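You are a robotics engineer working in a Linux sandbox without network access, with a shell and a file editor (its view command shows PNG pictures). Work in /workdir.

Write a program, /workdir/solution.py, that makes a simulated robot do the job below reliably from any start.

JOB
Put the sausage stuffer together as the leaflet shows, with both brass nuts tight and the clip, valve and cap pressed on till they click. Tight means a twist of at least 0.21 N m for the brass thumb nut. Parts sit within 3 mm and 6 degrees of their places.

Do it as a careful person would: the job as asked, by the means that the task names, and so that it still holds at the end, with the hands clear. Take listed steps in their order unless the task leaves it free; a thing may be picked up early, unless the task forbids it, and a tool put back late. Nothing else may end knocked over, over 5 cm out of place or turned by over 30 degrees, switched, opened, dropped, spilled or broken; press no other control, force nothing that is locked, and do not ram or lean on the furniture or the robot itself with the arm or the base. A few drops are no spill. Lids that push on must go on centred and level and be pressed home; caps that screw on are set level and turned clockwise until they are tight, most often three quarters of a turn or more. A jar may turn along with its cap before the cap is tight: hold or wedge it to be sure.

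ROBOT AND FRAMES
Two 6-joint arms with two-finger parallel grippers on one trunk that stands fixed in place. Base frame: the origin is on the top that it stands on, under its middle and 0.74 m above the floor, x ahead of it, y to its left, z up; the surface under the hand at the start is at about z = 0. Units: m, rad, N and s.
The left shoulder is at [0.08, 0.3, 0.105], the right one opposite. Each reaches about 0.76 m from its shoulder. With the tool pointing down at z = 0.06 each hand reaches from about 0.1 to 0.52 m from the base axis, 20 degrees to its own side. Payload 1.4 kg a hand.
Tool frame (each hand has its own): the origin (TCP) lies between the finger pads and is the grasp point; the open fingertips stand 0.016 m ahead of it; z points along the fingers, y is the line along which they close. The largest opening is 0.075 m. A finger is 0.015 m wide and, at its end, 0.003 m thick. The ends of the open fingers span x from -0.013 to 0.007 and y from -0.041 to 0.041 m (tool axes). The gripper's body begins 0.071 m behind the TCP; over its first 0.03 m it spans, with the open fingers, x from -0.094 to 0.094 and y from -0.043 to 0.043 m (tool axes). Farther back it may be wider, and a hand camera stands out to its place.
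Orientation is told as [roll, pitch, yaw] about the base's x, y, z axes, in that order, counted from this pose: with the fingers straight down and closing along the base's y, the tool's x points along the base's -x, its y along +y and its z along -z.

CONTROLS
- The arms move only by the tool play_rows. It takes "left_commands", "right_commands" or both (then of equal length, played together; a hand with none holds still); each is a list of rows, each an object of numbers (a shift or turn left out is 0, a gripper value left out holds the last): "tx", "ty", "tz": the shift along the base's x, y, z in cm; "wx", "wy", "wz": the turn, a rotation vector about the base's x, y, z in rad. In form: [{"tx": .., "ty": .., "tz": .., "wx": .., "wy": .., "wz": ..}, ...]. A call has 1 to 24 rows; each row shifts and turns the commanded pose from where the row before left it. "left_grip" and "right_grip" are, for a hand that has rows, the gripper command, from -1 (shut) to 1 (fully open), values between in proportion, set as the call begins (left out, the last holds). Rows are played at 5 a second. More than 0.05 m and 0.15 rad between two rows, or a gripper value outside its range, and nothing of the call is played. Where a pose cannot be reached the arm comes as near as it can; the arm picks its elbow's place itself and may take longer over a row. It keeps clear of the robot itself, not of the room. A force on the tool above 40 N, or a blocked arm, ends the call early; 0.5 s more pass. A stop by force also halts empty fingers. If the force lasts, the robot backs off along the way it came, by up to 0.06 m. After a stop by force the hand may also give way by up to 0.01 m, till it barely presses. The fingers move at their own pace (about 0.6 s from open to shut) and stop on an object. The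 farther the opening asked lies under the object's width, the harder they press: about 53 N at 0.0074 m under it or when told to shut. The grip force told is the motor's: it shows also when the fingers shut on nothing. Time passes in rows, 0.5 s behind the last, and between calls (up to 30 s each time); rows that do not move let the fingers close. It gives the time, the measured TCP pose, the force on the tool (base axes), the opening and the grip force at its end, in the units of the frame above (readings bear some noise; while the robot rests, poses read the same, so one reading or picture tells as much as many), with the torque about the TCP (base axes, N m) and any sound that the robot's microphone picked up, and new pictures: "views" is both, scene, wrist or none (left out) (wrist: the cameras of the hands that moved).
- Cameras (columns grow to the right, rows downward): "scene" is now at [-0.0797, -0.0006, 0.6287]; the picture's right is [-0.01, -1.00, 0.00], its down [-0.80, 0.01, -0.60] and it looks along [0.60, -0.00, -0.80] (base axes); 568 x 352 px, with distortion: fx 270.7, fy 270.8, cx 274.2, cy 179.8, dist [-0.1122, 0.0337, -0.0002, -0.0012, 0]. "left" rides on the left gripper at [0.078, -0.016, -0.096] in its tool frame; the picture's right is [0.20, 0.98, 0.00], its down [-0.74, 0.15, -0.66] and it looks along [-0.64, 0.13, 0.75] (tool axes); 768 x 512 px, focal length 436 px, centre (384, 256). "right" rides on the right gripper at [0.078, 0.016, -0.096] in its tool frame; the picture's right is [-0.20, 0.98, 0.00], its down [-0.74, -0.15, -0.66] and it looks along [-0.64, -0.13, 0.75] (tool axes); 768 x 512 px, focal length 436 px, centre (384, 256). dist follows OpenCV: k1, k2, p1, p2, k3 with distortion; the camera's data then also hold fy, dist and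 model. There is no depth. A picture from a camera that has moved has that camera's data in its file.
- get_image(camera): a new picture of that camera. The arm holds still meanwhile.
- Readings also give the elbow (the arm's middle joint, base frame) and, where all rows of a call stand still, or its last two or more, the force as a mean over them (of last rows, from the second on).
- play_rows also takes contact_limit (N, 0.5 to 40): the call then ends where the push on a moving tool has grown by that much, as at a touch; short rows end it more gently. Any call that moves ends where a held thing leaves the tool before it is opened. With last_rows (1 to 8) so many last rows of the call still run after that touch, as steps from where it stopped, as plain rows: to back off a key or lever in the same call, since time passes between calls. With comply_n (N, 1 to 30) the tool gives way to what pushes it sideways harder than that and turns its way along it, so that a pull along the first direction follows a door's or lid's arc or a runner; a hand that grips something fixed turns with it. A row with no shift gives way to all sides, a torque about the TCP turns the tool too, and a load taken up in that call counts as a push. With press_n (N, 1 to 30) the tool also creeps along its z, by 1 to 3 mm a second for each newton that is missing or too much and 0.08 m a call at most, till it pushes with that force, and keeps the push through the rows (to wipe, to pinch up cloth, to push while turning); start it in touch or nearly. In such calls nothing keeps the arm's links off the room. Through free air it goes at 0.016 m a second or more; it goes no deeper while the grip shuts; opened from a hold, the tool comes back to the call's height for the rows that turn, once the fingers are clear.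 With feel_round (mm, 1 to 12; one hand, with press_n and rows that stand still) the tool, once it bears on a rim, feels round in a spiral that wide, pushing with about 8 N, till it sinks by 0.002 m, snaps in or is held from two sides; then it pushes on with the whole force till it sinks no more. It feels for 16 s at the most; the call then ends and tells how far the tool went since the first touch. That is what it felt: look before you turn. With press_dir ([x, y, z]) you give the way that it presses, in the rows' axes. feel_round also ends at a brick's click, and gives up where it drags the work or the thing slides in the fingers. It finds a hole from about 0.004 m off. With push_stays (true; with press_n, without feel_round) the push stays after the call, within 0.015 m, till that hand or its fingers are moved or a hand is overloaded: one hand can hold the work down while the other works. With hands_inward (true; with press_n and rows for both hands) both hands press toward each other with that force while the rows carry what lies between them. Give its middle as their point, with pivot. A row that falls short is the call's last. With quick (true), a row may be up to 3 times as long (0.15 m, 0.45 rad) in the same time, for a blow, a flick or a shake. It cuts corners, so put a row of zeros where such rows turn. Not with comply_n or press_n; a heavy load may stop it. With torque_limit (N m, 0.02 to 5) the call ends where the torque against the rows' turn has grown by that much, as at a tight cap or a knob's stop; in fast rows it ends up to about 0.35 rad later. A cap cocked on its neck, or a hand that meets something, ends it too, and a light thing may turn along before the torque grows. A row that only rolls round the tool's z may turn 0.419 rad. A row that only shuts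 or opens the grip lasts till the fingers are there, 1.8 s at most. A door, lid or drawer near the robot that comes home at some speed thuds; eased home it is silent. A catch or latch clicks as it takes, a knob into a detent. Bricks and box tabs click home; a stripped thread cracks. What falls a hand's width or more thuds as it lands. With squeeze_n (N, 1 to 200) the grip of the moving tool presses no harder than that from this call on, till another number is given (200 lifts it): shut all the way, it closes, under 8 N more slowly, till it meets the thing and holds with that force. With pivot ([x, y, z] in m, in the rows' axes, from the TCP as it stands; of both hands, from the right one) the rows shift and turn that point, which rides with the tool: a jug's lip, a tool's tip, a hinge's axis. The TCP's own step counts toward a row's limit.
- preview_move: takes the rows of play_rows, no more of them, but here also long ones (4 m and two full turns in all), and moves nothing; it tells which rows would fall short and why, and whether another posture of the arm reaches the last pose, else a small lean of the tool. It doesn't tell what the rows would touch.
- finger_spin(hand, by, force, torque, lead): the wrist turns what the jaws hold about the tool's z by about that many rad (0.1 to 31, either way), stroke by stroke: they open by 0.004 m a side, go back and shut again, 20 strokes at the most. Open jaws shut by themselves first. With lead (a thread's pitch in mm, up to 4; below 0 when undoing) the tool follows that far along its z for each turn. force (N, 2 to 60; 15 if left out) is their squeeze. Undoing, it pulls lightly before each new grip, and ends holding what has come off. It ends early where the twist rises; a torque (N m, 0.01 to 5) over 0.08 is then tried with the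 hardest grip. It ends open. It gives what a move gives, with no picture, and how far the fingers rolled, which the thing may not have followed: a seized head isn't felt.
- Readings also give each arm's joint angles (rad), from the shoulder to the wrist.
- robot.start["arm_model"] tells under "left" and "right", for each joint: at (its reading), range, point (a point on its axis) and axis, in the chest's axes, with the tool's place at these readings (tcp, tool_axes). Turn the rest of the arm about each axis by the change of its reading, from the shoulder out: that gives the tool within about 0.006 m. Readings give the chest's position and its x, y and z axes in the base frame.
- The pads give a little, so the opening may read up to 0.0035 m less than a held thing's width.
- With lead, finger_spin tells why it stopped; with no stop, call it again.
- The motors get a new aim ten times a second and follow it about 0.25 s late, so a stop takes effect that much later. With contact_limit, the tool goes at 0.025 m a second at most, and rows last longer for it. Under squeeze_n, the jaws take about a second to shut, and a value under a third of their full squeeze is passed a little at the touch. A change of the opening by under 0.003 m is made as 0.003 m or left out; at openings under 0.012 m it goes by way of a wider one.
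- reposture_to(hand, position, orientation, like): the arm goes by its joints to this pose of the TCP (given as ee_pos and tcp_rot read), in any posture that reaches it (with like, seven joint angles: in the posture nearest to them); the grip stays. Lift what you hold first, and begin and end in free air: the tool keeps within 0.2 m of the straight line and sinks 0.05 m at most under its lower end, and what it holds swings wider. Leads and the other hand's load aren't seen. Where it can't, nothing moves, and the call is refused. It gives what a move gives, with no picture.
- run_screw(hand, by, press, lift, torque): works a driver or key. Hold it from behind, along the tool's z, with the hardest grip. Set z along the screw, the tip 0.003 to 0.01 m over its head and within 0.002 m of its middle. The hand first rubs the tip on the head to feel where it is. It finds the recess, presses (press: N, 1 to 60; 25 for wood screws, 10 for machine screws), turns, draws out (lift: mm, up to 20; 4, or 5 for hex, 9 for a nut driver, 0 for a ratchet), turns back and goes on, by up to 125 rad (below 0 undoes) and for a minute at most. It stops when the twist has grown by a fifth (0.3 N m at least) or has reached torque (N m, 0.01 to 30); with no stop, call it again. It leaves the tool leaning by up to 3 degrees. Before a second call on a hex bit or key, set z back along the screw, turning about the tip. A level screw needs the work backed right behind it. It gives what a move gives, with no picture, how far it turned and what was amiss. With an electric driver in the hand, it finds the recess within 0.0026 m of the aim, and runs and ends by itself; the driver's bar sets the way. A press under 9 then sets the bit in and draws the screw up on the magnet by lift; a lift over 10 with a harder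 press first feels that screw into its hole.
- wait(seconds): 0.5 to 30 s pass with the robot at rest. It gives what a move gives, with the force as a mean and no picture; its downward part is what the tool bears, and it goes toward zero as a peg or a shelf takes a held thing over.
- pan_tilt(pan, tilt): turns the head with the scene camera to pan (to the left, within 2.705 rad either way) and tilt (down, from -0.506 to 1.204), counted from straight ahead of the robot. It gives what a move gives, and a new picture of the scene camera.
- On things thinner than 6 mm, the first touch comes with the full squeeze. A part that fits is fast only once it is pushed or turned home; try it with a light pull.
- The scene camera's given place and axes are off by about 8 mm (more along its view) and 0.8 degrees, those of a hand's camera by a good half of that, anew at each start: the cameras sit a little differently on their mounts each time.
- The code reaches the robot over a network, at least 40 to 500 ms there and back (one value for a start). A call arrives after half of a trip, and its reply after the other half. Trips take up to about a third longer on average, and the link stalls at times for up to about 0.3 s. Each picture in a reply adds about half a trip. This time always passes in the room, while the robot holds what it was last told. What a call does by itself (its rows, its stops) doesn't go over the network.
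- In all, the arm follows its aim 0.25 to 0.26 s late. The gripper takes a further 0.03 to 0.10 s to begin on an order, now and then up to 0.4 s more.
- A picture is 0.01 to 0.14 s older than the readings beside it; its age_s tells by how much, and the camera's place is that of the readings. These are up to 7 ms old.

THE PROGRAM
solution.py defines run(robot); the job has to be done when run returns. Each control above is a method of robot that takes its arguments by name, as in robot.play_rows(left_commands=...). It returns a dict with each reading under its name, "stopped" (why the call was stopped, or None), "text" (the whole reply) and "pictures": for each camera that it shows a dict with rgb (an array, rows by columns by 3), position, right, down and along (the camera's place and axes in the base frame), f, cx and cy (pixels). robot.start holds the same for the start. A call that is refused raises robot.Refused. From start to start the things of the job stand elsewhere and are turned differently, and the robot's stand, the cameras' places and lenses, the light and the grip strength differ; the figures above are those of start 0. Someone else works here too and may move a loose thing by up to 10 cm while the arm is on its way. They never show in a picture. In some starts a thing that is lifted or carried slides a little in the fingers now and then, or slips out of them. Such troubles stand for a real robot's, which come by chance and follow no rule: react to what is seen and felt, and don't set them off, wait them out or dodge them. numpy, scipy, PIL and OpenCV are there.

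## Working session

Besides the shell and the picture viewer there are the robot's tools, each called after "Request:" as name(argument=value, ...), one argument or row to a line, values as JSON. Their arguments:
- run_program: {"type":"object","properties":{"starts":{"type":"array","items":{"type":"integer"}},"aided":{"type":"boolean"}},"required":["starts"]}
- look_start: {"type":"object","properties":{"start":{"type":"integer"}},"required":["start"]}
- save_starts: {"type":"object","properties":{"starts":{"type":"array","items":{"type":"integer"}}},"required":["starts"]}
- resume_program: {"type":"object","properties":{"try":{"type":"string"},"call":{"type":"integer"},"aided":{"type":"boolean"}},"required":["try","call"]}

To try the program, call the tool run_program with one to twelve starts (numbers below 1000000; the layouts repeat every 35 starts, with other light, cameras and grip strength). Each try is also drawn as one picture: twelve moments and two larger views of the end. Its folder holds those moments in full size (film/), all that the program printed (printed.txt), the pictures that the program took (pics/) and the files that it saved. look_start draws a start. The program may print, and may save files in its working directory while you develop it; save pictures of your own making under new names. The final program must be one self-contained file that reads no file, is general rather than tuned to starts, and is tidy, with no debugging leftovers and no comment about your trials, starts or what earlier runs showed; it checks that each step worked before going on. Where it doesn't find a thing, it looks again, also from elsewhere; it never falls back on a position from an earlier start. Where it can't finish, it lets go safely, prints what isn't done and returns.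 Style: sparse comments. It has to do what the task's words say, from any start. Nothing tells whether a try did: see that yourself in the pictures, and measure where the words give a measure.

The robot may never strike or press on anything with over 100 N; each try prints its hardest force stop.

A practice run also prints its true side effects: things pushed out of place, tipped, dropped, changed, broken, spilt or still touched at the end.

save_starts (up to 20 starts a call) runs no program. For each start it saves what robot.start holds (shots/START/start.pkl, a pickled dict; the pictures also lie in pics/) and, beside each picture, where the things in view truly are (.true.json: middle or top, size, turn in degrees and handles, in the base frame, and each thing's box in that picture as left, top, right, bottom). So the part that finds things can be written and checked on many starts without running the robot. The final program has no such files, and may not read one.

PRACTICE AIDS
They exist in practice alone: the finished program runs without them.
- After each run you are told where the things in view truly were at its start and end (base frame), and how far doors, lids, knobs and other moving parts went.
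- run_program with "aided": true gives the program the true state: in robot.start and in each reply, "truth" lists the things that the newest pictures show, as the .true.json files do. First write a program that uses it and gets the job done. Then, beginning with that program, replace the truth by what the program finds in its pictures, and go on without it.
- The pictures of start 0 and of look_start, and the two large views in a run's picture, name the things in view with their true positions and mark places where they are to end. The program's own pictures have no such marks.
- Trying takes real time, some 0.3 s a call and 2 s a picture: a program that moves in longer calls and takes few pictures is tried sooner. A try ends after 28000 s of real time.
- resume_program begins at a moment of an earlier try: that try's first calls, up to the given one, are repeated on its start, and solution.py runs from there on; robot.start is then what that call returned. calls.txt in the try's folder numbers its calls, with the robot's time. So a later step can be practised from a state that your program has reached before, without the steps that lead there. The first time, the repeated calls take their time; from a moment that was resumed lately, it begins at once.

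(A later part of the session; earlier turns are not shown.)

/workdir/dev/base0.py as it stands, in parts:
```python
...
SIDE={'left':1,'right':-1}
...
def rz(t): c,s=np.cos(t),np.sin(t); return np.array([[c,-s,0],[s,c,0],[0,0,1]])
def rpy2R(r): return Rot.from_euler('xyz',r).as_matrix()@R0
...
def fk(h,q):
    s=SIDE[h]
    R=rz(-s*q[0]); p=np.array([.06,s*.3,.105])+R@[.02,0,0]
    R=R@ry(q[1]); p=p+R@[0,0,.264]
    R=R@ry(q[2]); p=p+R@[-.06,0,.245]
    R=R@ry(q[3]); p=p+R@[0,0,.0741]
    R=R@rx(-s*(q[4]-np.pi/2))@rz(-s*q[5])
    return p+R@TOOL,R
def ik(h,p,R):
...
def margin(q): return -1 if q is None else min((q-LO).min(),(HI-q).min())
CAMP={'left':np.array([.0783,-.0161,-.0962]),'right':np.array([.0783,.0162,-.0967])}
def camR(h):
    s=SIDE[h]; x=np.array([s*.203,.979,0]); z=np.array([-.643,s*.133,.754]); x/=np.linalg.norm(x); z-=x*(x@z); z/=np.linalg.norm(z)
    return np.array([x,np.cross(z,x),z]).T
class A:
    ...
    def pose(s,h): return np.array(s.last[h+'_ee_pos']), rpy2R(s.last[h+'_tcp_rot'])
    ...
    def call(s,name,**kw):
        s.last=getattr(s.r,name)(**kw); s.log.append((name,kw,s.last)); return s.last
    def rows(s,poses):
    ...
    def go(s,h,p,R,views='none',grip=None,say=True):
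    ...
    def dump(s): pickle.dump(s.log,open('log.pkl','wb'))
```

View /tmp/m.png

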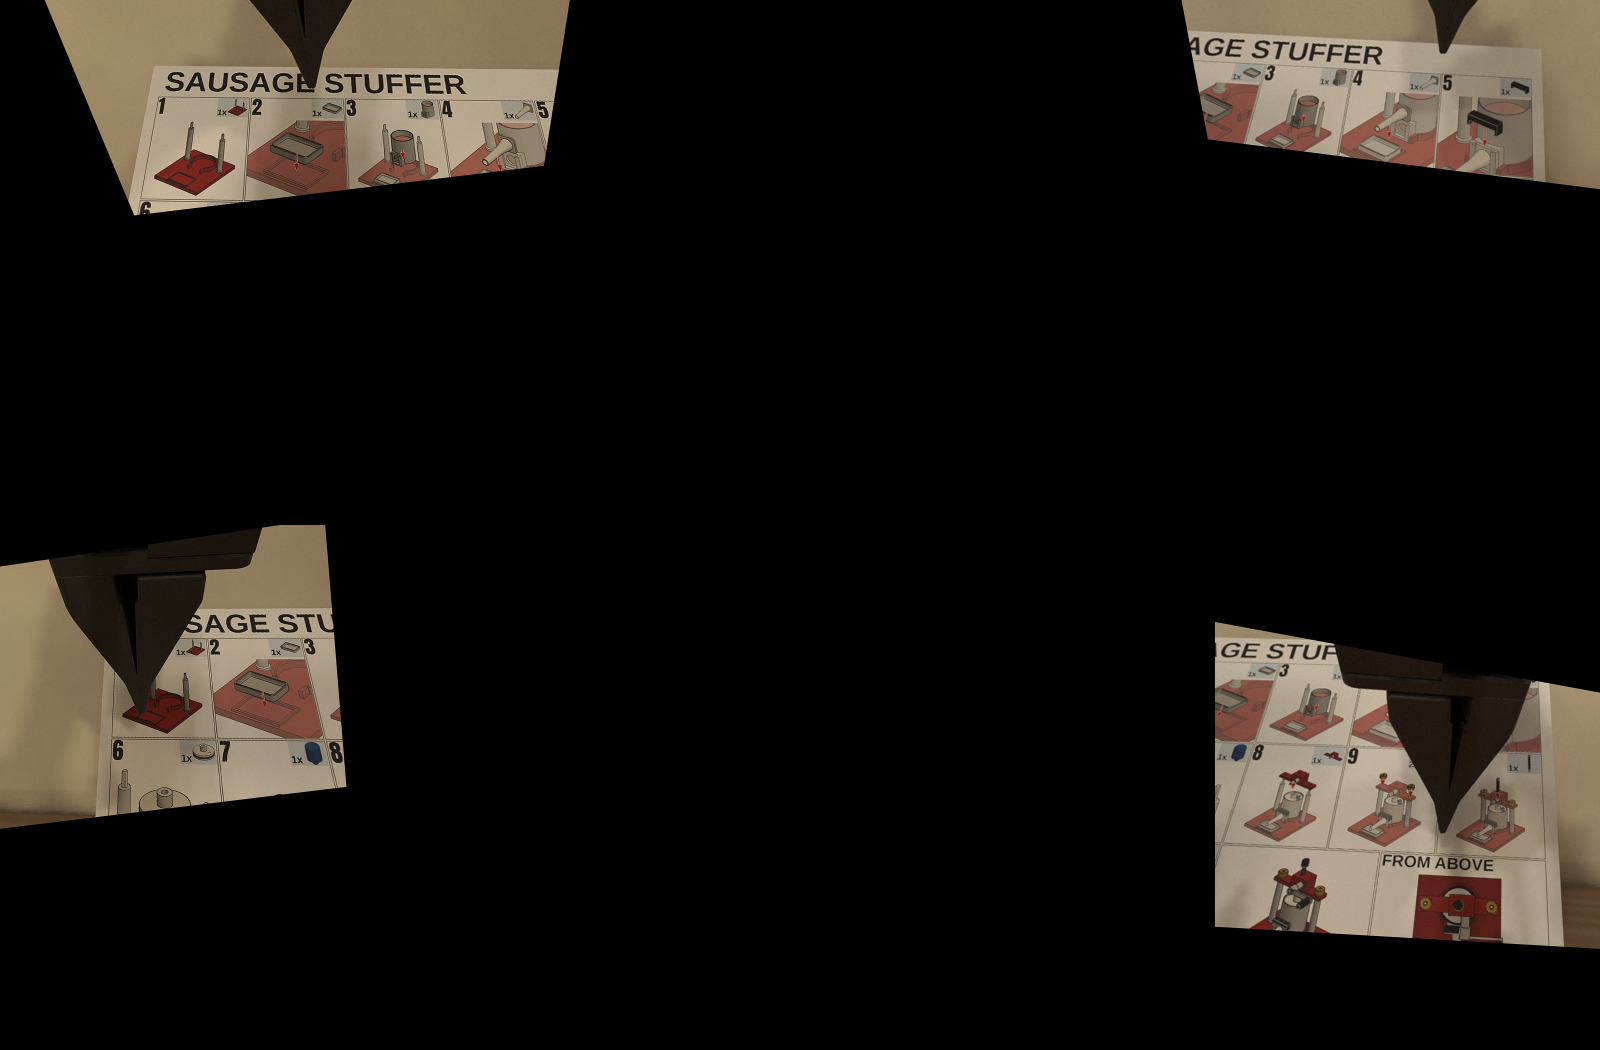

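```bash
cd /workdir; cat >> dev/base0.py <<'E'
def viewpose(h,t,dist,pit,yaw,px=(384,130),roll=0):
    R=rpy2R([roll,-pit,yaw]); d=np.array([(px[0]-384)/436.4,(px[1]-256)/436.4,1]); d=R@camR(h)@d/np.linalg.norm(d)
    c=np.array(t)-d*dist
    return c-R@CAMP[h],R
def lowest(p,R):
    pts=[[x,y,z] for x in(-.1,.1) for y in(-.045,.045) for z in(-.071,-.13)]+[[0,.041,.016],[0,-.041,.016]]
    return (p+np.array(pts)@R.T)[:,2].min()
E
cat dev/base0.py - > solution.py <<'E'
def run(robot):
    a=A(robot); T={}
    for t in robot.start['truth']['things'] if isinstance(robot.start['truth'],dict) else robot.start['truth']: T.setdefault(t['name'],t)
    idx=[]
    def look(h,name,t,dist,pit,dy,zmin,px=(384,130)):
        az=np.arctan2(t[1]-.3*SIDE[h],t[0]-.06)
        for k in range(12):
            p,R=viewpose(h,t,dist+.01*k,pit,az+dy,px)
            if margin(ik(h,p,R))>.03 and lowest(p,R)>zmin: break
        else: return
        p0,Rc=a.pose(h)
        if not idx or idx[-1][0]!=name:
            a.go(h,[p0[0],p0[1],.26],rpy2R([0,-.7,np.arctan2(p0[1]-.3*SIDE[h],p0[0]-.06)]),say=False)
            a.go(h,[p[0],p[1],.26],rpy2R([0,-.7,np.arctan2(p[1]-.3*SIDE[h],p[0]-.06)]),say=False)
        a.go(h,p,R,views='wrist',say=False); idx.append((name,len(a.log),h,round(dist+.01*k,2),pit,dy))
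    a.go('left',[0.3,0.4,0.25],rpy2R([0,-0.6,0.3]),grip=1)
    for t in([.58,-.07,.05],[.58,.05,.05]):
        look('right','leaf',t,.13,.6,-.1,.145,(384,230))
        look('right','leaf',t,.13,.8,-.1,.145,(384,100))
    for n in('gear yoke','crank','rod cap','brass thumb nut','air valve','toothed rod'):
        t=list(T[n]['centre']); zmin={'gear yoke':.05,'toothed rod':.145,'air valve':.145}.get(n,.04)
        if n=='brass thumb nut': t=[.537,-.255,.009]
        for pit,dy in((-.3,0),(.1,1.3),(.1,-1.3),(.5,0),(.6,.9),(.6,-.9)): look('right',n,t,.12,pit,dy,zmin)
    a.go('right',[0.3,-0.4,0.25],rpy2R([0,-0.6,-0.3]))
    for n in('drip pan','piston','stuffing horn','horn clip','filled barrel','stuffer frame'):
        t=list(T[n]['centre']); zmin={'stuffer frame':.18,'filled barrel':.1}.get(n,.045)
        for pit,dy in((-.3,0),(.1,1.3),(.1,-1.3),(.5,0),(.6,.9),(.6,-.9)): look('left',n,t,.12,pit,dy,zmin)
    pickle.dump(idx,open('idx.pkl','wb')); print(len(idx))
    a.dump()
E
```

```text
(no output)
```

Request:
run_program(
  starts=[0],
  aided=true,
)

```text
start 0: the program ran to its end; ended at 208 s after 71 calls; force stops 1, the hardest at 47 N; side effects: none; picture: runs/005_start0/film.png
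truly, at the start (base frame, m): stuffer frame middle [0.425, 0.046, 0.086], turned -2.0 degrees; drip pan middle [0.255, 0.012, 0.007], turned -5.0 degrees; filled barrel middle [0.467, 0.246, 0.048], turned -77.0 degrees; stuffing horn middle [0.379, 0.367, 0.012], turned -93.0 degrees; piston middle [0.237, 0.126, 0.018], turned 121.0 degrees; gear yoke middle [0.262, -0.166, 0.023], turned -84.0 degrees; toothed rod middle [0.438, -0.12, 0.075], turned -90.0 degrees; crank middle [0.324, -0.339, 0.01], turned -69.0 degrees; horn clip middle [0.311, 0.419, 0.009], turned -173.0 degrees; air valve middle [0.5, -0.181, 0.007], turned -84.0 degrees; brass thumb nut middle [0.537, -0.255, 0.009], turned 56.0 degrees; brass thumb nut middle [0.363, -0.104, 0.009], turned 28.0 degrees; rod cap middle [0.361, -0.167, 0.011], turned 161.0 degrees; parts board middle [0.438, -0.225, 0.017], turned -90.0 degrees; drying arm middle [0.398, -0.497, 0.019], turned -90.0 degrees; drying arm middle [0.438, -0.497, 0.019], turned -90.0 degrees
truly, at the end (base frame, m): stuffer frame middle [0.425, 0.046, 0.086], turned -2.0 degrees; drip pan middle [0.255, 0.012, 0.007], turned -5.0 degrees; filled barrel middle [0.467, 0.246, 0.048], turned -77.0 degrees; stuffing horn middle [0.379, 0.367, 0.012], turned -93.0 degrees; piston middle [0.237, 0.126, 0.018], turned 121.0 degrees; gear yoke middle [0.238, -0.181, 0.023], turned -98.0 degrees; toothed rod middle [0.443, -0.121, 0.075], turned -89.0 degrees; crank middle [0.324, -0.339, 0.01], turned -69.0 degrees; horn clip middle [0.311, 0.419, 0.009], turned -173.0 degrees; air valve middle [0.5, -0.181, 0.007], turned -84.0 degrees; brass thumb nut middle [0.537, -0.255, 0.009], turned 56.0 degrees; brass thumb nut middle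 [0.363, -0.104, 0.009], turned 28.0 degrees; rod cap middle [0.361, -0.167, 0.011], turned 161.0 degrees; drying arm middle [0.318, -0.497, 0.019], turned -90.0 degrees; drying arm middle [0.278, -0.497, 0.019], turned -90.0 degrees; drying arm middle [0.358, -0.497, 0.019], turned -90.0 degrees
1 left err [-2.8 -0.3 -0.6] [-0.33  0.74  0.85] None [2.0, 0.7, 3.4] 2.0
34 right err [ 4.8 -0.3 -1.6] [-0.52 -0.56 -1.15] None [-1.0, 0.6, -4.3] 95.9
49
```

```bash
cd /workdir; cat > dev/mont.py <<'E'
import cv2,numpy as np
def mont(ims,cols,path='/tmp/m.png',labels=None):
    h=max(i.shape[0] for i in ims); w=max(i.shape[1] for i in ims); rows=-(-len(ims)//cols)
    M=np.zeros((rows*h,cols*w,3),np.uint8)
    for k,i in enumerate(ims):
        i=np.ascontiguousarray(i).copy()
        if labels: cv2.putText(i,str(labels[k]),(3,14),0,.45,(255,255,0),1,cv2.LINE_AA)
        M[k//cols*h:k//cols*h+i.shape[0],k%cols*w:k%cols*w+i.shape[1]]=i
    cv2.imwrite(path,M[...,::-1])
def crop(im,c,w,h,s,rot=True,gain=1):
    M=np.array([[1/s,0,c[0]-w/2/s],[0,1/s,c[1]-h/2/s]])
    o=cv2.warpAffine(im,M,(w,h),flags=cv2.INTER_CUBIC|cv2.WARP_INVERSE_MAP)
    if gain!=1: o=(255*(o/255.)**(1/gain)).astype(np.uint8)
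    return o[::-1,::-1] if rot else o
E
cat > /tmp/t.py <<'E'
import sys; sys.path.insert(0,'dev')
from base0 import *; from mont import *
L=pickle.load(open('runs/005_start0/log.pkl','rb')); I=pickle.load(open('runs/005_start0/idx.pkl','rb'))
print([(i[0][-5:],i[1],i[3],i[4],i[5]) for i in I])
print([(k+1,l[2]['stopped']) for k,l in enumerate(L) if l[2]['stopped']])
ims=[L[i[1]-1][2]['pictures'][i[2]]['rgb'] for i in I if i[0]=='leaf']
mont([crop(i,(384,190),1200,600,1.6,gain=1.3) for i in ims[:3]],1)
E
python3 /tmp/t.py
```

```text
[(' yoke', 4, 0.16, -0.3, 0), (' yoke', 5, 0.16, 0.1, 1.3), (' yoke', 6, 0.16, 0.1, -1.3), (' yoke', 7, 0.15, 0.5, 0), (' yoke', 8, 0.15, 0.6, 0.9), (' yoke', 9, 0.15, 0.6, -0.9), ('crank', 12, 0.17, -0.3, 0), ('crank', 13, 0.16, 0.1, 1.3), ('crank', 14, 0.16, 0.1, -1.3), ('crank', 15, 0.16, 0.5, 0), ('crank', 16, 0.16, 0.6, 0.9), ('crank', 17, 0.16, 0.6, -0.9), ('d cap', 20, 0.16, 0.1, 1.3), ('d cap', 21, 0.16, 0.1, -1.3), ('d cap', 22, 0.16, 0.5, 0), ('d cap', 23, 0.16, 0.6, 0.9), ('d cap', 24, 0.16, 0.6, -0.9), ('b nut', 27, 0.16, 0.1, -1.3), ('b nut', 28, 0.16, 0.5, 0), ('b nut', 29, 0.16, 0.6, 0.9), ('b nut', 30, 0.16, 0.6, -0.9), ('d rod', 33, 0.22, 0.5, 0), ('p pan', 37, 0.17, 0.1, 1.3), ('p pan', 38, 0.17, 0.1, -1.3), ('p pan', 39, 0.17, 0.5, 0), ('p pan', 40, 0.17, 0.6, 0.9), ('p pan', 41, 0.17, 0.6, -0.9), ('iston', 44, 0.16, -0.3, 0), ('iston', 45, 0.16, 0.1, 1.3), ('iston', 46, 0.16, 0.1, -1.3), ('iston', 47, 0.15, 0.5, 0), ('iston', 48, 0.15, 0.6, 0.9), ('iston', 49, 0.15, 0.6, -0.9), (' horn', 52, 0.16, 0.1, 1.3), (' horn', 53, 0.16, 0.1, -1.3), (' horn', 54, 0.16, 0.5, 0), (' horn', 55, 0.16, 0.6, 0.9), (' horn', 56, 0.16, 0.6, -0.9), (' clip', 59, 0.17, -0.3, 0), (' clip', 60, 0.17, 0.1, 1.3), (' clip', 61, 0.17, 0.1, -1.3),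 (' clip', 62, 0.17, 0.5, 0), (' clip', 63, 0.17, 0.6, 0.9), (' clip', 64, 0.17, 0.6, -0.9), ('arrel', 67, 0.19, 0.1, 1.3), ('arrel', 68, 0.19, 0.1, -1.3), ('arrel', 69, 0.19, 0.5, 0), ('arrel', 70, 0.2, 0.6, 0.9), ('arrel', 71, 0.2, 0.6, -0.9)]
[(44, 'stopped in row 8 (left hand): the force on the tool passed its limit at 47 N (the readings are from after the stop); the commanded pose is now the measured one')]Traceback (most recent call last):
  File "/tmp/t.py", line 7, in <module>
    mont([crop(i,(384,190),1200,600,1.6,gain=1.3) for i in ims[:3]],1)
    ~~~~^^^^^^^^^^^^^^^^^^^^^^^^^^^^^^^^^^^^^^^^^^^^^^^^^^^^^^^^^^^^^^
  File "/workdir/dev/mont.py", line 3, in mont
    h=max(i.shape[0] for i in ims); w=max(i.shape[1] for i in ims); rows=-(-len(ims)//cols)
ValueError: max() iterable argument is empty
```

```bash
cd /workdir; cat > /tmp/t.py <<'E'
import sys; sys.path.insert(0,'dev')
from base0 import *; from mont import *
L=pickle.load(open('runs/005_start0/log.pkl','rb')); I=pickle.load(open('runs/005_start0/idx.pkl','rb'))
def g(ks,w,h,s,cols,path,c=(384,130)):
    mont([crop(list(L[k-1][2]['pictures'].values())[0]['rgb'],c,w,h,s,gain=1.3) for k in ks],cols,path,ks)
g([5,7,8,9,13,15,16,17],400,330,1.15,4,'/tmp/m.png',(384,135))
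g([20,22,23,27,28,30,59,60,61,62,63,64],300,240,1.6,6,'/tmp/m2.png')
g([37,39,45,47,52,54,55,56],400,300,1.3,4,'/tmp/m3.png')
g([67,68,69,70,71,33],512,400,1.2,3,'/tmp/m4.png',(384,165))
E
python3 /tmp/t.py
```

```text
(no output)
```

View /tmp/m.png

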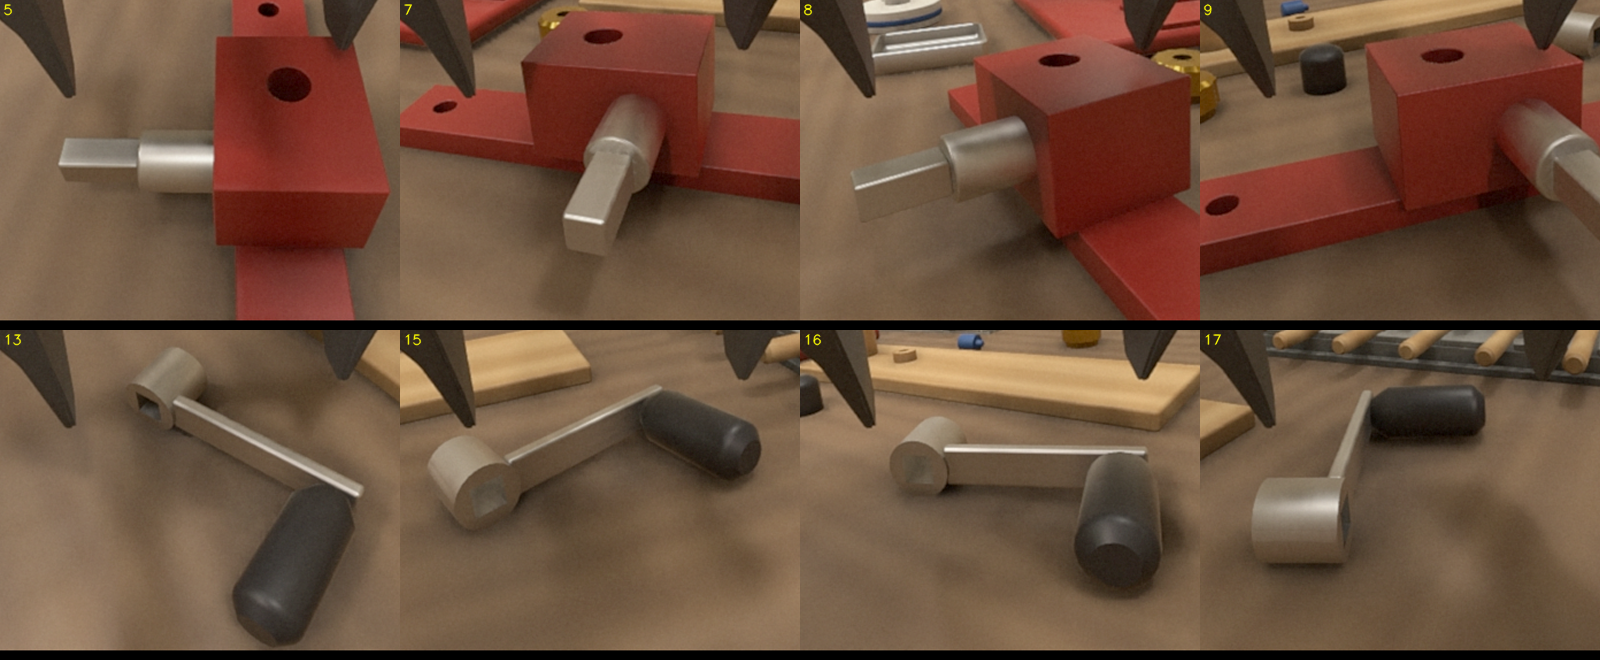

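View /tmp/m2.png

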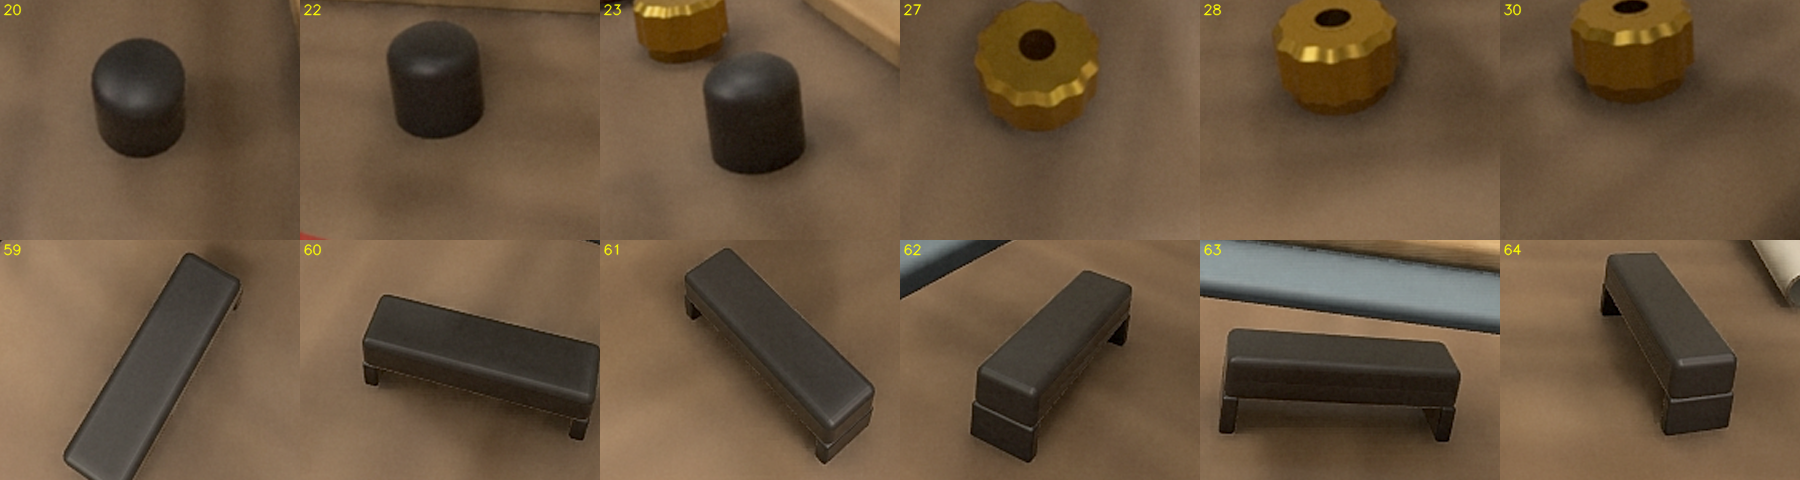

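View /tmp/m3.png

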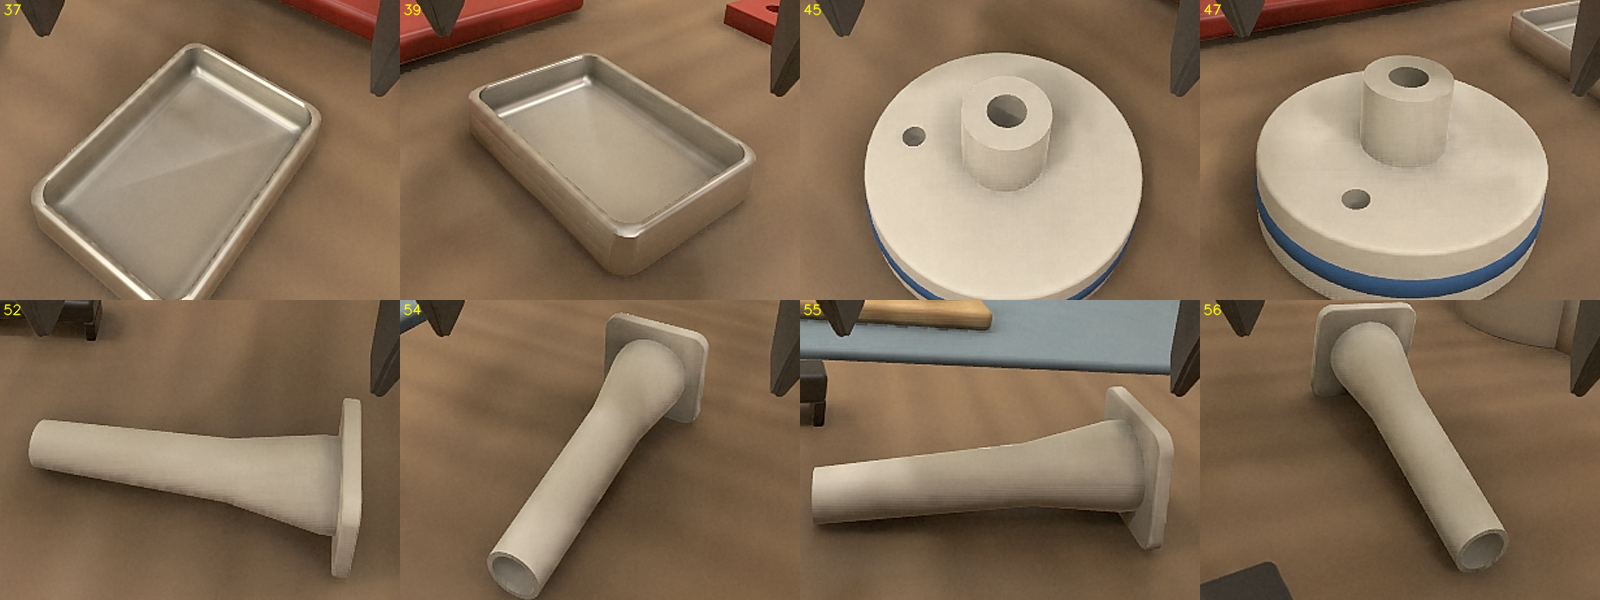

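View /tmp/m4.png

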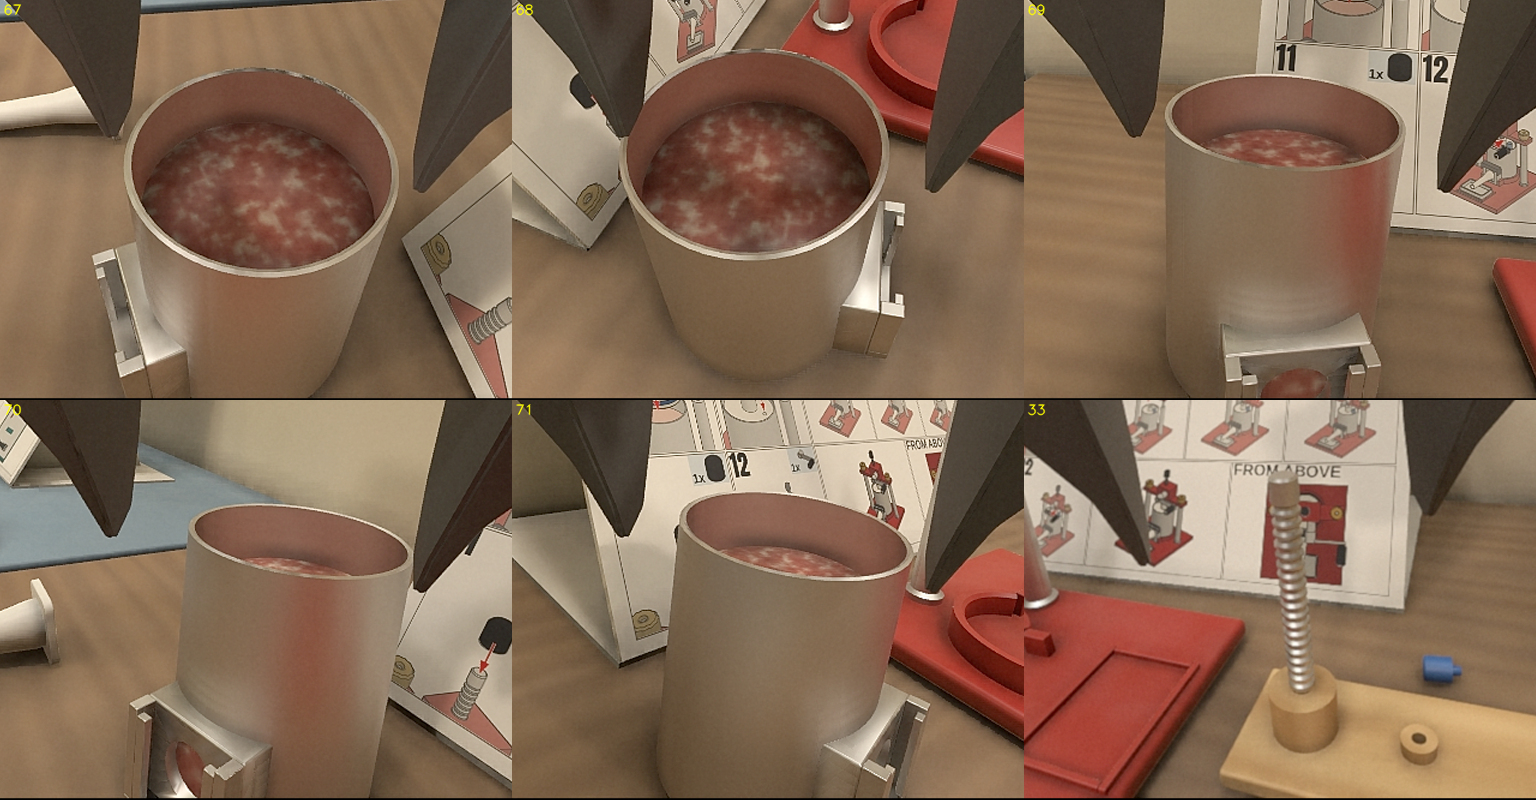

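```bash
cd /workdir; cat dev/base0.py - > solution.py <<'E'
def campose(h,c,pit,yaw):
    R=rpy2R([0,-pit,yaw]); return np.array(c)-R@CAMP[h],R
def run(robot):
    a=A(robot); T={}
    for t in robot.start['truth']['things'] if isinstance(robot.start['truth'],dict) else robot.start['truth']: T.setdefault(t['name'],t)
    idx=[]
    def up(h,p): a.go(h,[p[0],p[1],.27],rpy2R([0,-.75,np.arctan2(p[1]-.3*SIDE[h],p[0]-.06)]),say=False)
    def look(h,name,t,dist,pit,dy,zmin,px=(384,130)):
        az=np.arctan2(t[1]-.3*SIDE[h],t[0]-.06)
        for k in range(14):
            p,R=viewpose(h,t,dist+.01*k,pit,az+dy,px)
            if margin(ik(h,p,R))>.03 and lowest(p,R)>zmin: break
        else: return
        if not idx or idx[-1][0]!=name:
            up(h,a.pose(h)[0]); up(h,p)
        a.go(h,p,R,views='wrist',say=False); idx.append((name,len(a.log),h,round(dist+.01*k,2),pit,dy))
    a.go('left',[0.3,0.4,0.25],rpy2R([0,-0.6,0.3]),grip=1)
    up('right',[.4,-.3]);up('right',[.48,-.18])
    for c,pit,yaw in(([.44,-.19,.19],.7,.1),([.45,-.19,.16],.7,.1),([.44,-.19,.13],.8,.1),([.44,-.19,.15],.7,.3)):
        if a.go('right',*campose('right',c,pit,yaw),views='wrist'): idx.append(('leaf',len(a.log),'right'))
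    up('right',[.48,-.18])
    t=T['air valve']['centre']
    for pit,dy in((-.3,0),(.1,1.3),(.1,-1.3),(.5,0),(.6,.9),(.6,-.9)): look('right','valve',t,.12,pit,dy,.03,(384,170))
    t=list(T['toothed rod']['centre']); t[2]=.1
    for pit,dy in((.5,0),(.8,.5),(.8,-.5),(.3,0)): look('right','rod',t,.12,pit,dy,.145,(384,170))
    t=list(T['stuffer frame']['centre']); t[2]=.04
    for pit,dy in((.3,0),(.5,0),(.8,0),(.5,.6),(.5,-.6),(.5,-1.1),(.3,-1.5),(.3,1.5)): look('right','frame',t,.12,pit,dy,.18,(384,140))
    t[0]+=.04; t[2]=.12
    for pit,dy in((.7,0),(.7,-.6)): look('right','frame',t,.12,pit,dy,.18,(384,140))
    up('right',a.pose('right')[0]);a.go('right',[0.3,-0.4,0.25],rpy2R([0,-0.6,-0.3]))
    t=list(T['stuffer frame']['centre']); t[2]=.04
    for pit,dy in((.3,0),(.5,0),(.5,.6),(.5,-.6),(.5,1.1),(.3,1.5)): look('left','frame2',t,.12,pit,dy,.18,(384,140))
    t=np.array(T['filled barrel']['centre'])+[-.04,0,-.02]
    for pit,dy in((.1,0),(.3,0),(.5,0),(.4,.7),(.4,-.7),(.1,1.4),(.1,-1.4)): look('left','barrel',t,.12,pit,dy,.105,(384,110))
    pickle.dump(idx,open('idx.pkl','wb')); print([(i[0],i[1]) for i in idx])
    a.dump()
E
```

```text
(no output)
```

Request:
run_program(
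  starts=[9],
  aided=true,
)

```text
start 9: the program ran to its end; ended at 76 s after 34 calls; force stops 0; side effects: none; picture: runs/006_start9/film.png
truly, at the start (base frame, m): stuffer frame middle [0.401, -0.036, 0.086], turned -91.0 degrees; drip pan middle [0.155, 0.016, 0.007], turned 147.0 degrees; filled barrel middle [0.463, 0.134, 0.048], turned -108.0 degrees; stuffing horn middle [0.393, 0.282, 0.012], turned -57.0 degrees; piston middle [0.617, 0.2, 0.018], turned 6.0 degrees; gear yoke middle [0.211, -0.249, 0.023], turned -82.0 degrees; toothed rod middle [0.433, -0.264, 0.075], turned -91.0 degrees; crank middle [0.322, -0.415, 0.01], turned -71.0 degrees; horn clip middle [0.169, 0.233, 0.009], turned -3.0 degrees; air valve middle [0.365, -0.179, 0.007], turned -93.0 degrees; brass thumb nut middle [0.522, -0.358, 0.009], turned 83.0 degrees; brass thumb nut middle [0.628, -0.397, 0.009], turned -165.0 degrees; rod cap middle [0.506, -0.286, 0.011], turned -112.0 degrees; parts board middle [0.43, -0.369, 0.017], turned -92.0 degrees; broccoli rabe bundle middle [0.393, 0.455, 0.026], turned 50.0 degrees; broccoli rabe bundle middle [0.323, 0.455, 0.026], turned -20.0 degrees
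truly, at the end (base frame, m): stuffer frame middle [0.401, -0.036, 0.086], turned -91.0 degrees; drip pan middle [0.155, 0.016, 0.007], turned 147.0 degrees; filled barrel middle [0.463, 0.134, 0.048], turned -108.0 degrees; stuffing horn middle [0.393, 0.282, 0.012], turned -57.0 degrees; piston middle [0.617, 0.2, 0.018], turned 6.0 degrees; gear yoke middle [0.211, -0.249, 0.023], turned -82.0 degrees; toothed rod middle [0.433, -0.264, 0.075], turned -91.0 degrees; crank middle [0.322, -0.415, 0.01], turned -71.0 degrees; horn clip middle [0.169, 0.233, 0.009], turned -3.0 degrees; air valve middle [0.365, -0.179, 0.007], turned -93.0 degrees; brass thumb nut middle [0.522, -0.358, 0.009], turned 83.0 degrees; brass thumb nut middle [0.628, -0.397, 0.009], turned -165.0 degrees; rod cap middle [0.506, -0.286, 0.011], turned -112.0 degrees; parts board middle [0.43, -0.369, 0.017], turned -92.0 degrees; drying arm middle [0.318, -0.597, 0.019], turned -90.0 degrees; drying arm middle [0.278, -0.597, 0.019], turned -90.0 degrees
1 left err [-2.5  0.7 -2.8] [-0.17  0.85  0.69] None [1.8, 1.1, 2.9] 2.0
4 right err [ 0.  -0.9 -0.3] [-0.56  0.28  1.33] None [0.6, -0.2, 2.6] 7.3
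5 right err [ 1.8 -0.7  0. ] [-0.13 -0.01 -0.05] None [2.6, 1.1, 2.9] 8.6
6 right err [-0.7 -1.7 -4.4] [ 0.17  1.17 -0.12] None [7.3, 2.2, 1.5] 9.6
7 right err [6.  0.6 7.5] [ 0.81 -2.45 -1.64] None [-7.8, -2.1, -2.2] 11.0
25 right err [ 3.8 -1.1  5.3] [-0.46 -1.18  0.11] None [1.3, -0.3, 1.5] 52.4
[('leaf', 4), ('leaf', 5), ('leaf', 6), ('leaf', 7), ('valve', 11), ('valve', 12), ('valve', 13), ('valve', 14), ('valve', 15), ('rod', 18), ('rod', 19), ('frame', 22), ('frame', 23), ('barrel', 28), ('barrel', 29), ('barrel', 30), ('barrel', 31), ('barrel', 32), ('barrel', 33), ('barrel', 34)]
```

```bash
cd /workdir; cat > /tmp/t.py <<'E'
import sys; sys.path.insert(0,'dev')
from base0 import *; from mont import *
L=pickle.load(open('runs/006_start9/log.pkl','rb'))
def im(k): return list(L[k-1][2]['pictures'].values())[0]['rgb']
mont([crop(im(6),(450,140),1500,760,2.6,gain=1.3)],1)
mont([crop(im(k),(384,170),200,200,2.5,gain=1.3) for k in(11,12,13,14,15)]+[crop(im(k),(384,150),200,200,.8,gain=1.3) for k in(18,19)],7,'/tmp/m2.png')
mont([crop(im(k),(384,190),768,380,1,gain=1.3) for k in(22,23)]+[crop(im(k),(384,130),768,380,2,gain=1.3) for k in(28,31)],2,'/tmp/m3.png')
E
python3 /tmp/t.py
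```

```text
(no output)
```

View /tmp/m.png

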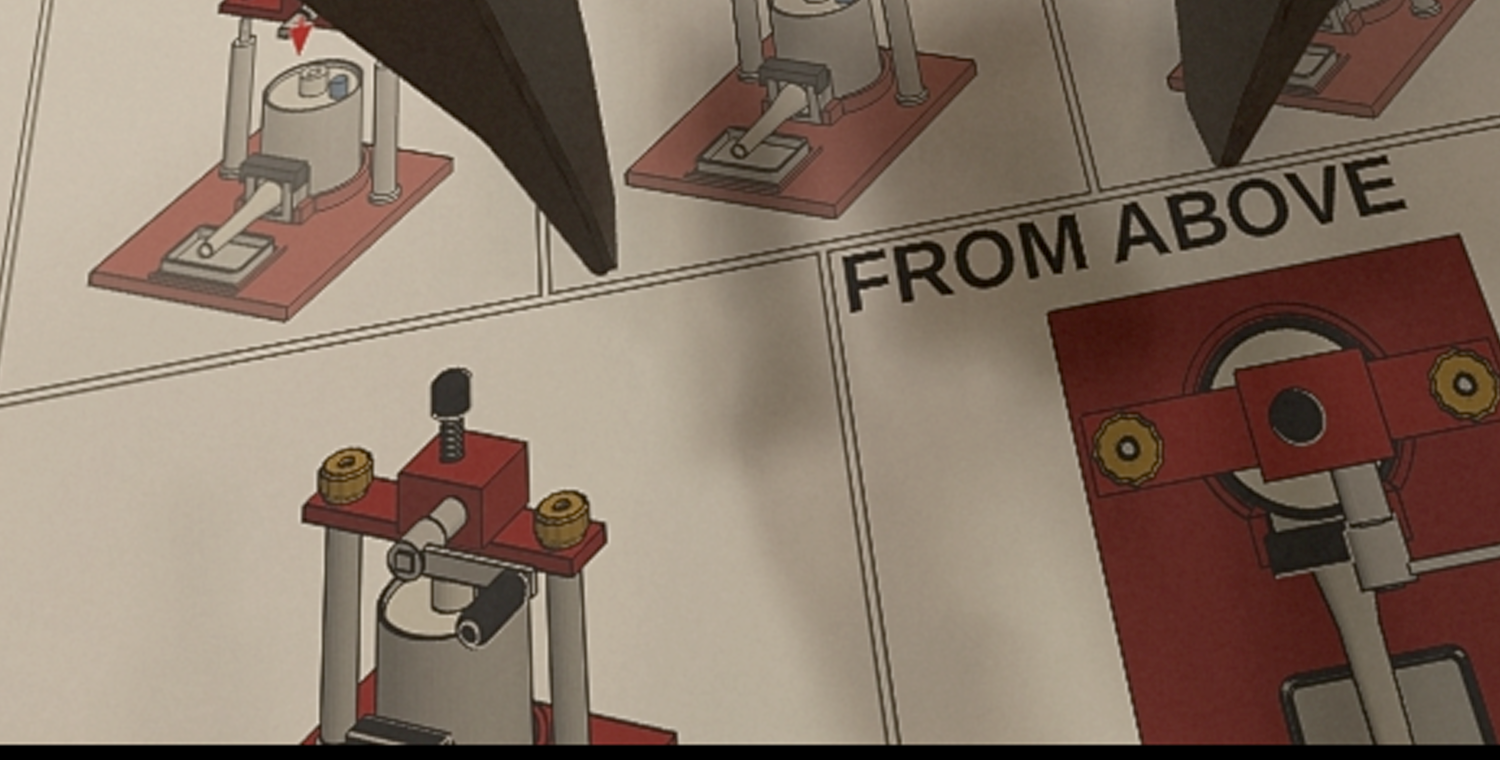

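View /tmp/m2.png

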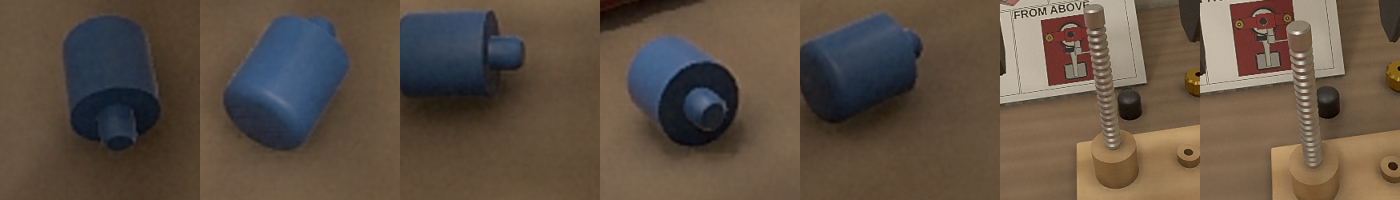

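View /tmp/m3.png

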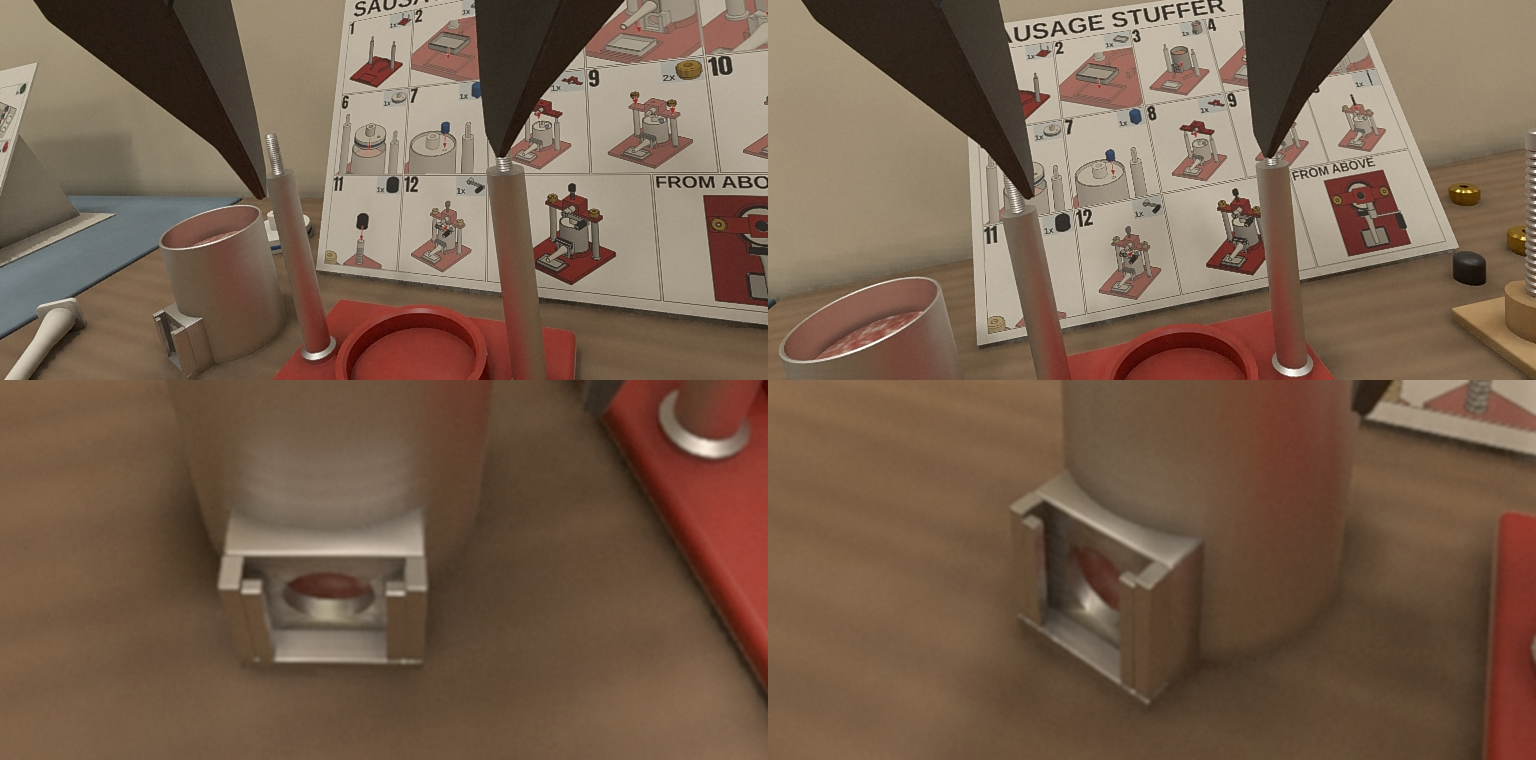

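```bash
cd /workdir
cat >> dev/base0.py <<'E'
GP=np.array([[x,y,z] for x in np.linspace(-.1,.11,8) for y in(-.05,0,.05) for z in(-.071,-.12,-.17)]+[[x*t,y,.016-.087*t] for y in(-.045,0,.045) for t in(0,.3,.6) for x in(-.06,.01)]+[[-.044,0,-.24]])
def clear(h,q,T,rod=True):
    p,R=fk(h,q); P=p+GP@R.T; d=[P[:,2].min()-.045]
    def cyl(c,r,top): d.append(np.hypot(np.maximum(np.hypot(P[:,0]-c[0],P[:,1]-c[1])-r,0),np.maximum(P[:,2]-top,0)).min())
    f=T['stuffer frame']
    for s in(-1,1): cyl(np.array(f['centre'])+rz(np.radians(f['yaw']))@[s*.07,.045,0],.015,.175)
    cyl(T['filled barrel']['centre'],.05,.1); cyl(T['toothed rod']['centre'],.01,.14); cyl([-.03,0],.09,.7)
    d.append((.53+P[:,2]*.2-P[:,0]).min())
    return min(d)
E
cat dev/base0.py - > solution.py <<'E'
def run(robot):
    a=A(robot); T={}
    for t in robot.start['truth']['things'] if isinstance(robot.start['truth'],dict) else robot.start['truth']: T.setdefault(t['name'],t)
    rng=np.random.default_rng(int(T['stuffer frame']['centre'][0]*1000))
    home={h:ik(h,[0.25,.42*SIDE[h],0.25],rpy2R([0,-0.5,.55*SIDE[h]])) for h in SIDE}
    for h in SIDE: a.go(h,*fk(h,home[h]),say=False,views='wrist')
    a.call('pan_tilt',pan=0,tilt=.95)
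    f=T['stuffer frame']
    for h in SIDE:
        n=0
        for _ in range(20000):
            t=np.array([*f['centre'][:2],0.03])+rng.uniform(-1,1,3)*[.04,.04,.02]
            az=np.arctan2(t[1]-.3*SIDE[h],t[0]-.06)
            p,R=viewpose(h,t,rng.uniform(.17,.3),rng.uniform(-.3,.8),az+rng.uniform(-1.8,1.8),(384+rng.uniform(-60,60),rng.uniform(110,170)),rng.uniform(-.6,.6))
            q=ik(h,p,R)
            if margin(q)<.05: continue
            q0=a.q(h)
            if min(clear(h,q0+(q-q0)*s,T) for s in np.linspace(.1,1,14))<.025: continue
            a.go(h,p,R,say=False); a.call('get_image',camera=h); n+=1
            if n==22: break
        p,R=a.pose(h)
        a.go(h,[p[0],p[1],.28],rpy2R([0,-.7,np.arctan2(p[1]-.3*SIDE[h],p[0]-.06)]),say=False)
        a.go(h,*fk(h,home[h]),say=False)
    print(a.log[5][2].keys())
    a.dump()
E
sed -i "s/s.last=getattr(s.r,name)(\*\*kw); s.log.append((name,kw,s.last)); return s.last/r=getattr(s.r,name)(**kw); s.last={**s.last,**r}; s.log.append((name,kw,s.last)); return s.last/" dev/base0.py solution.py
```

```text
(no output)
```

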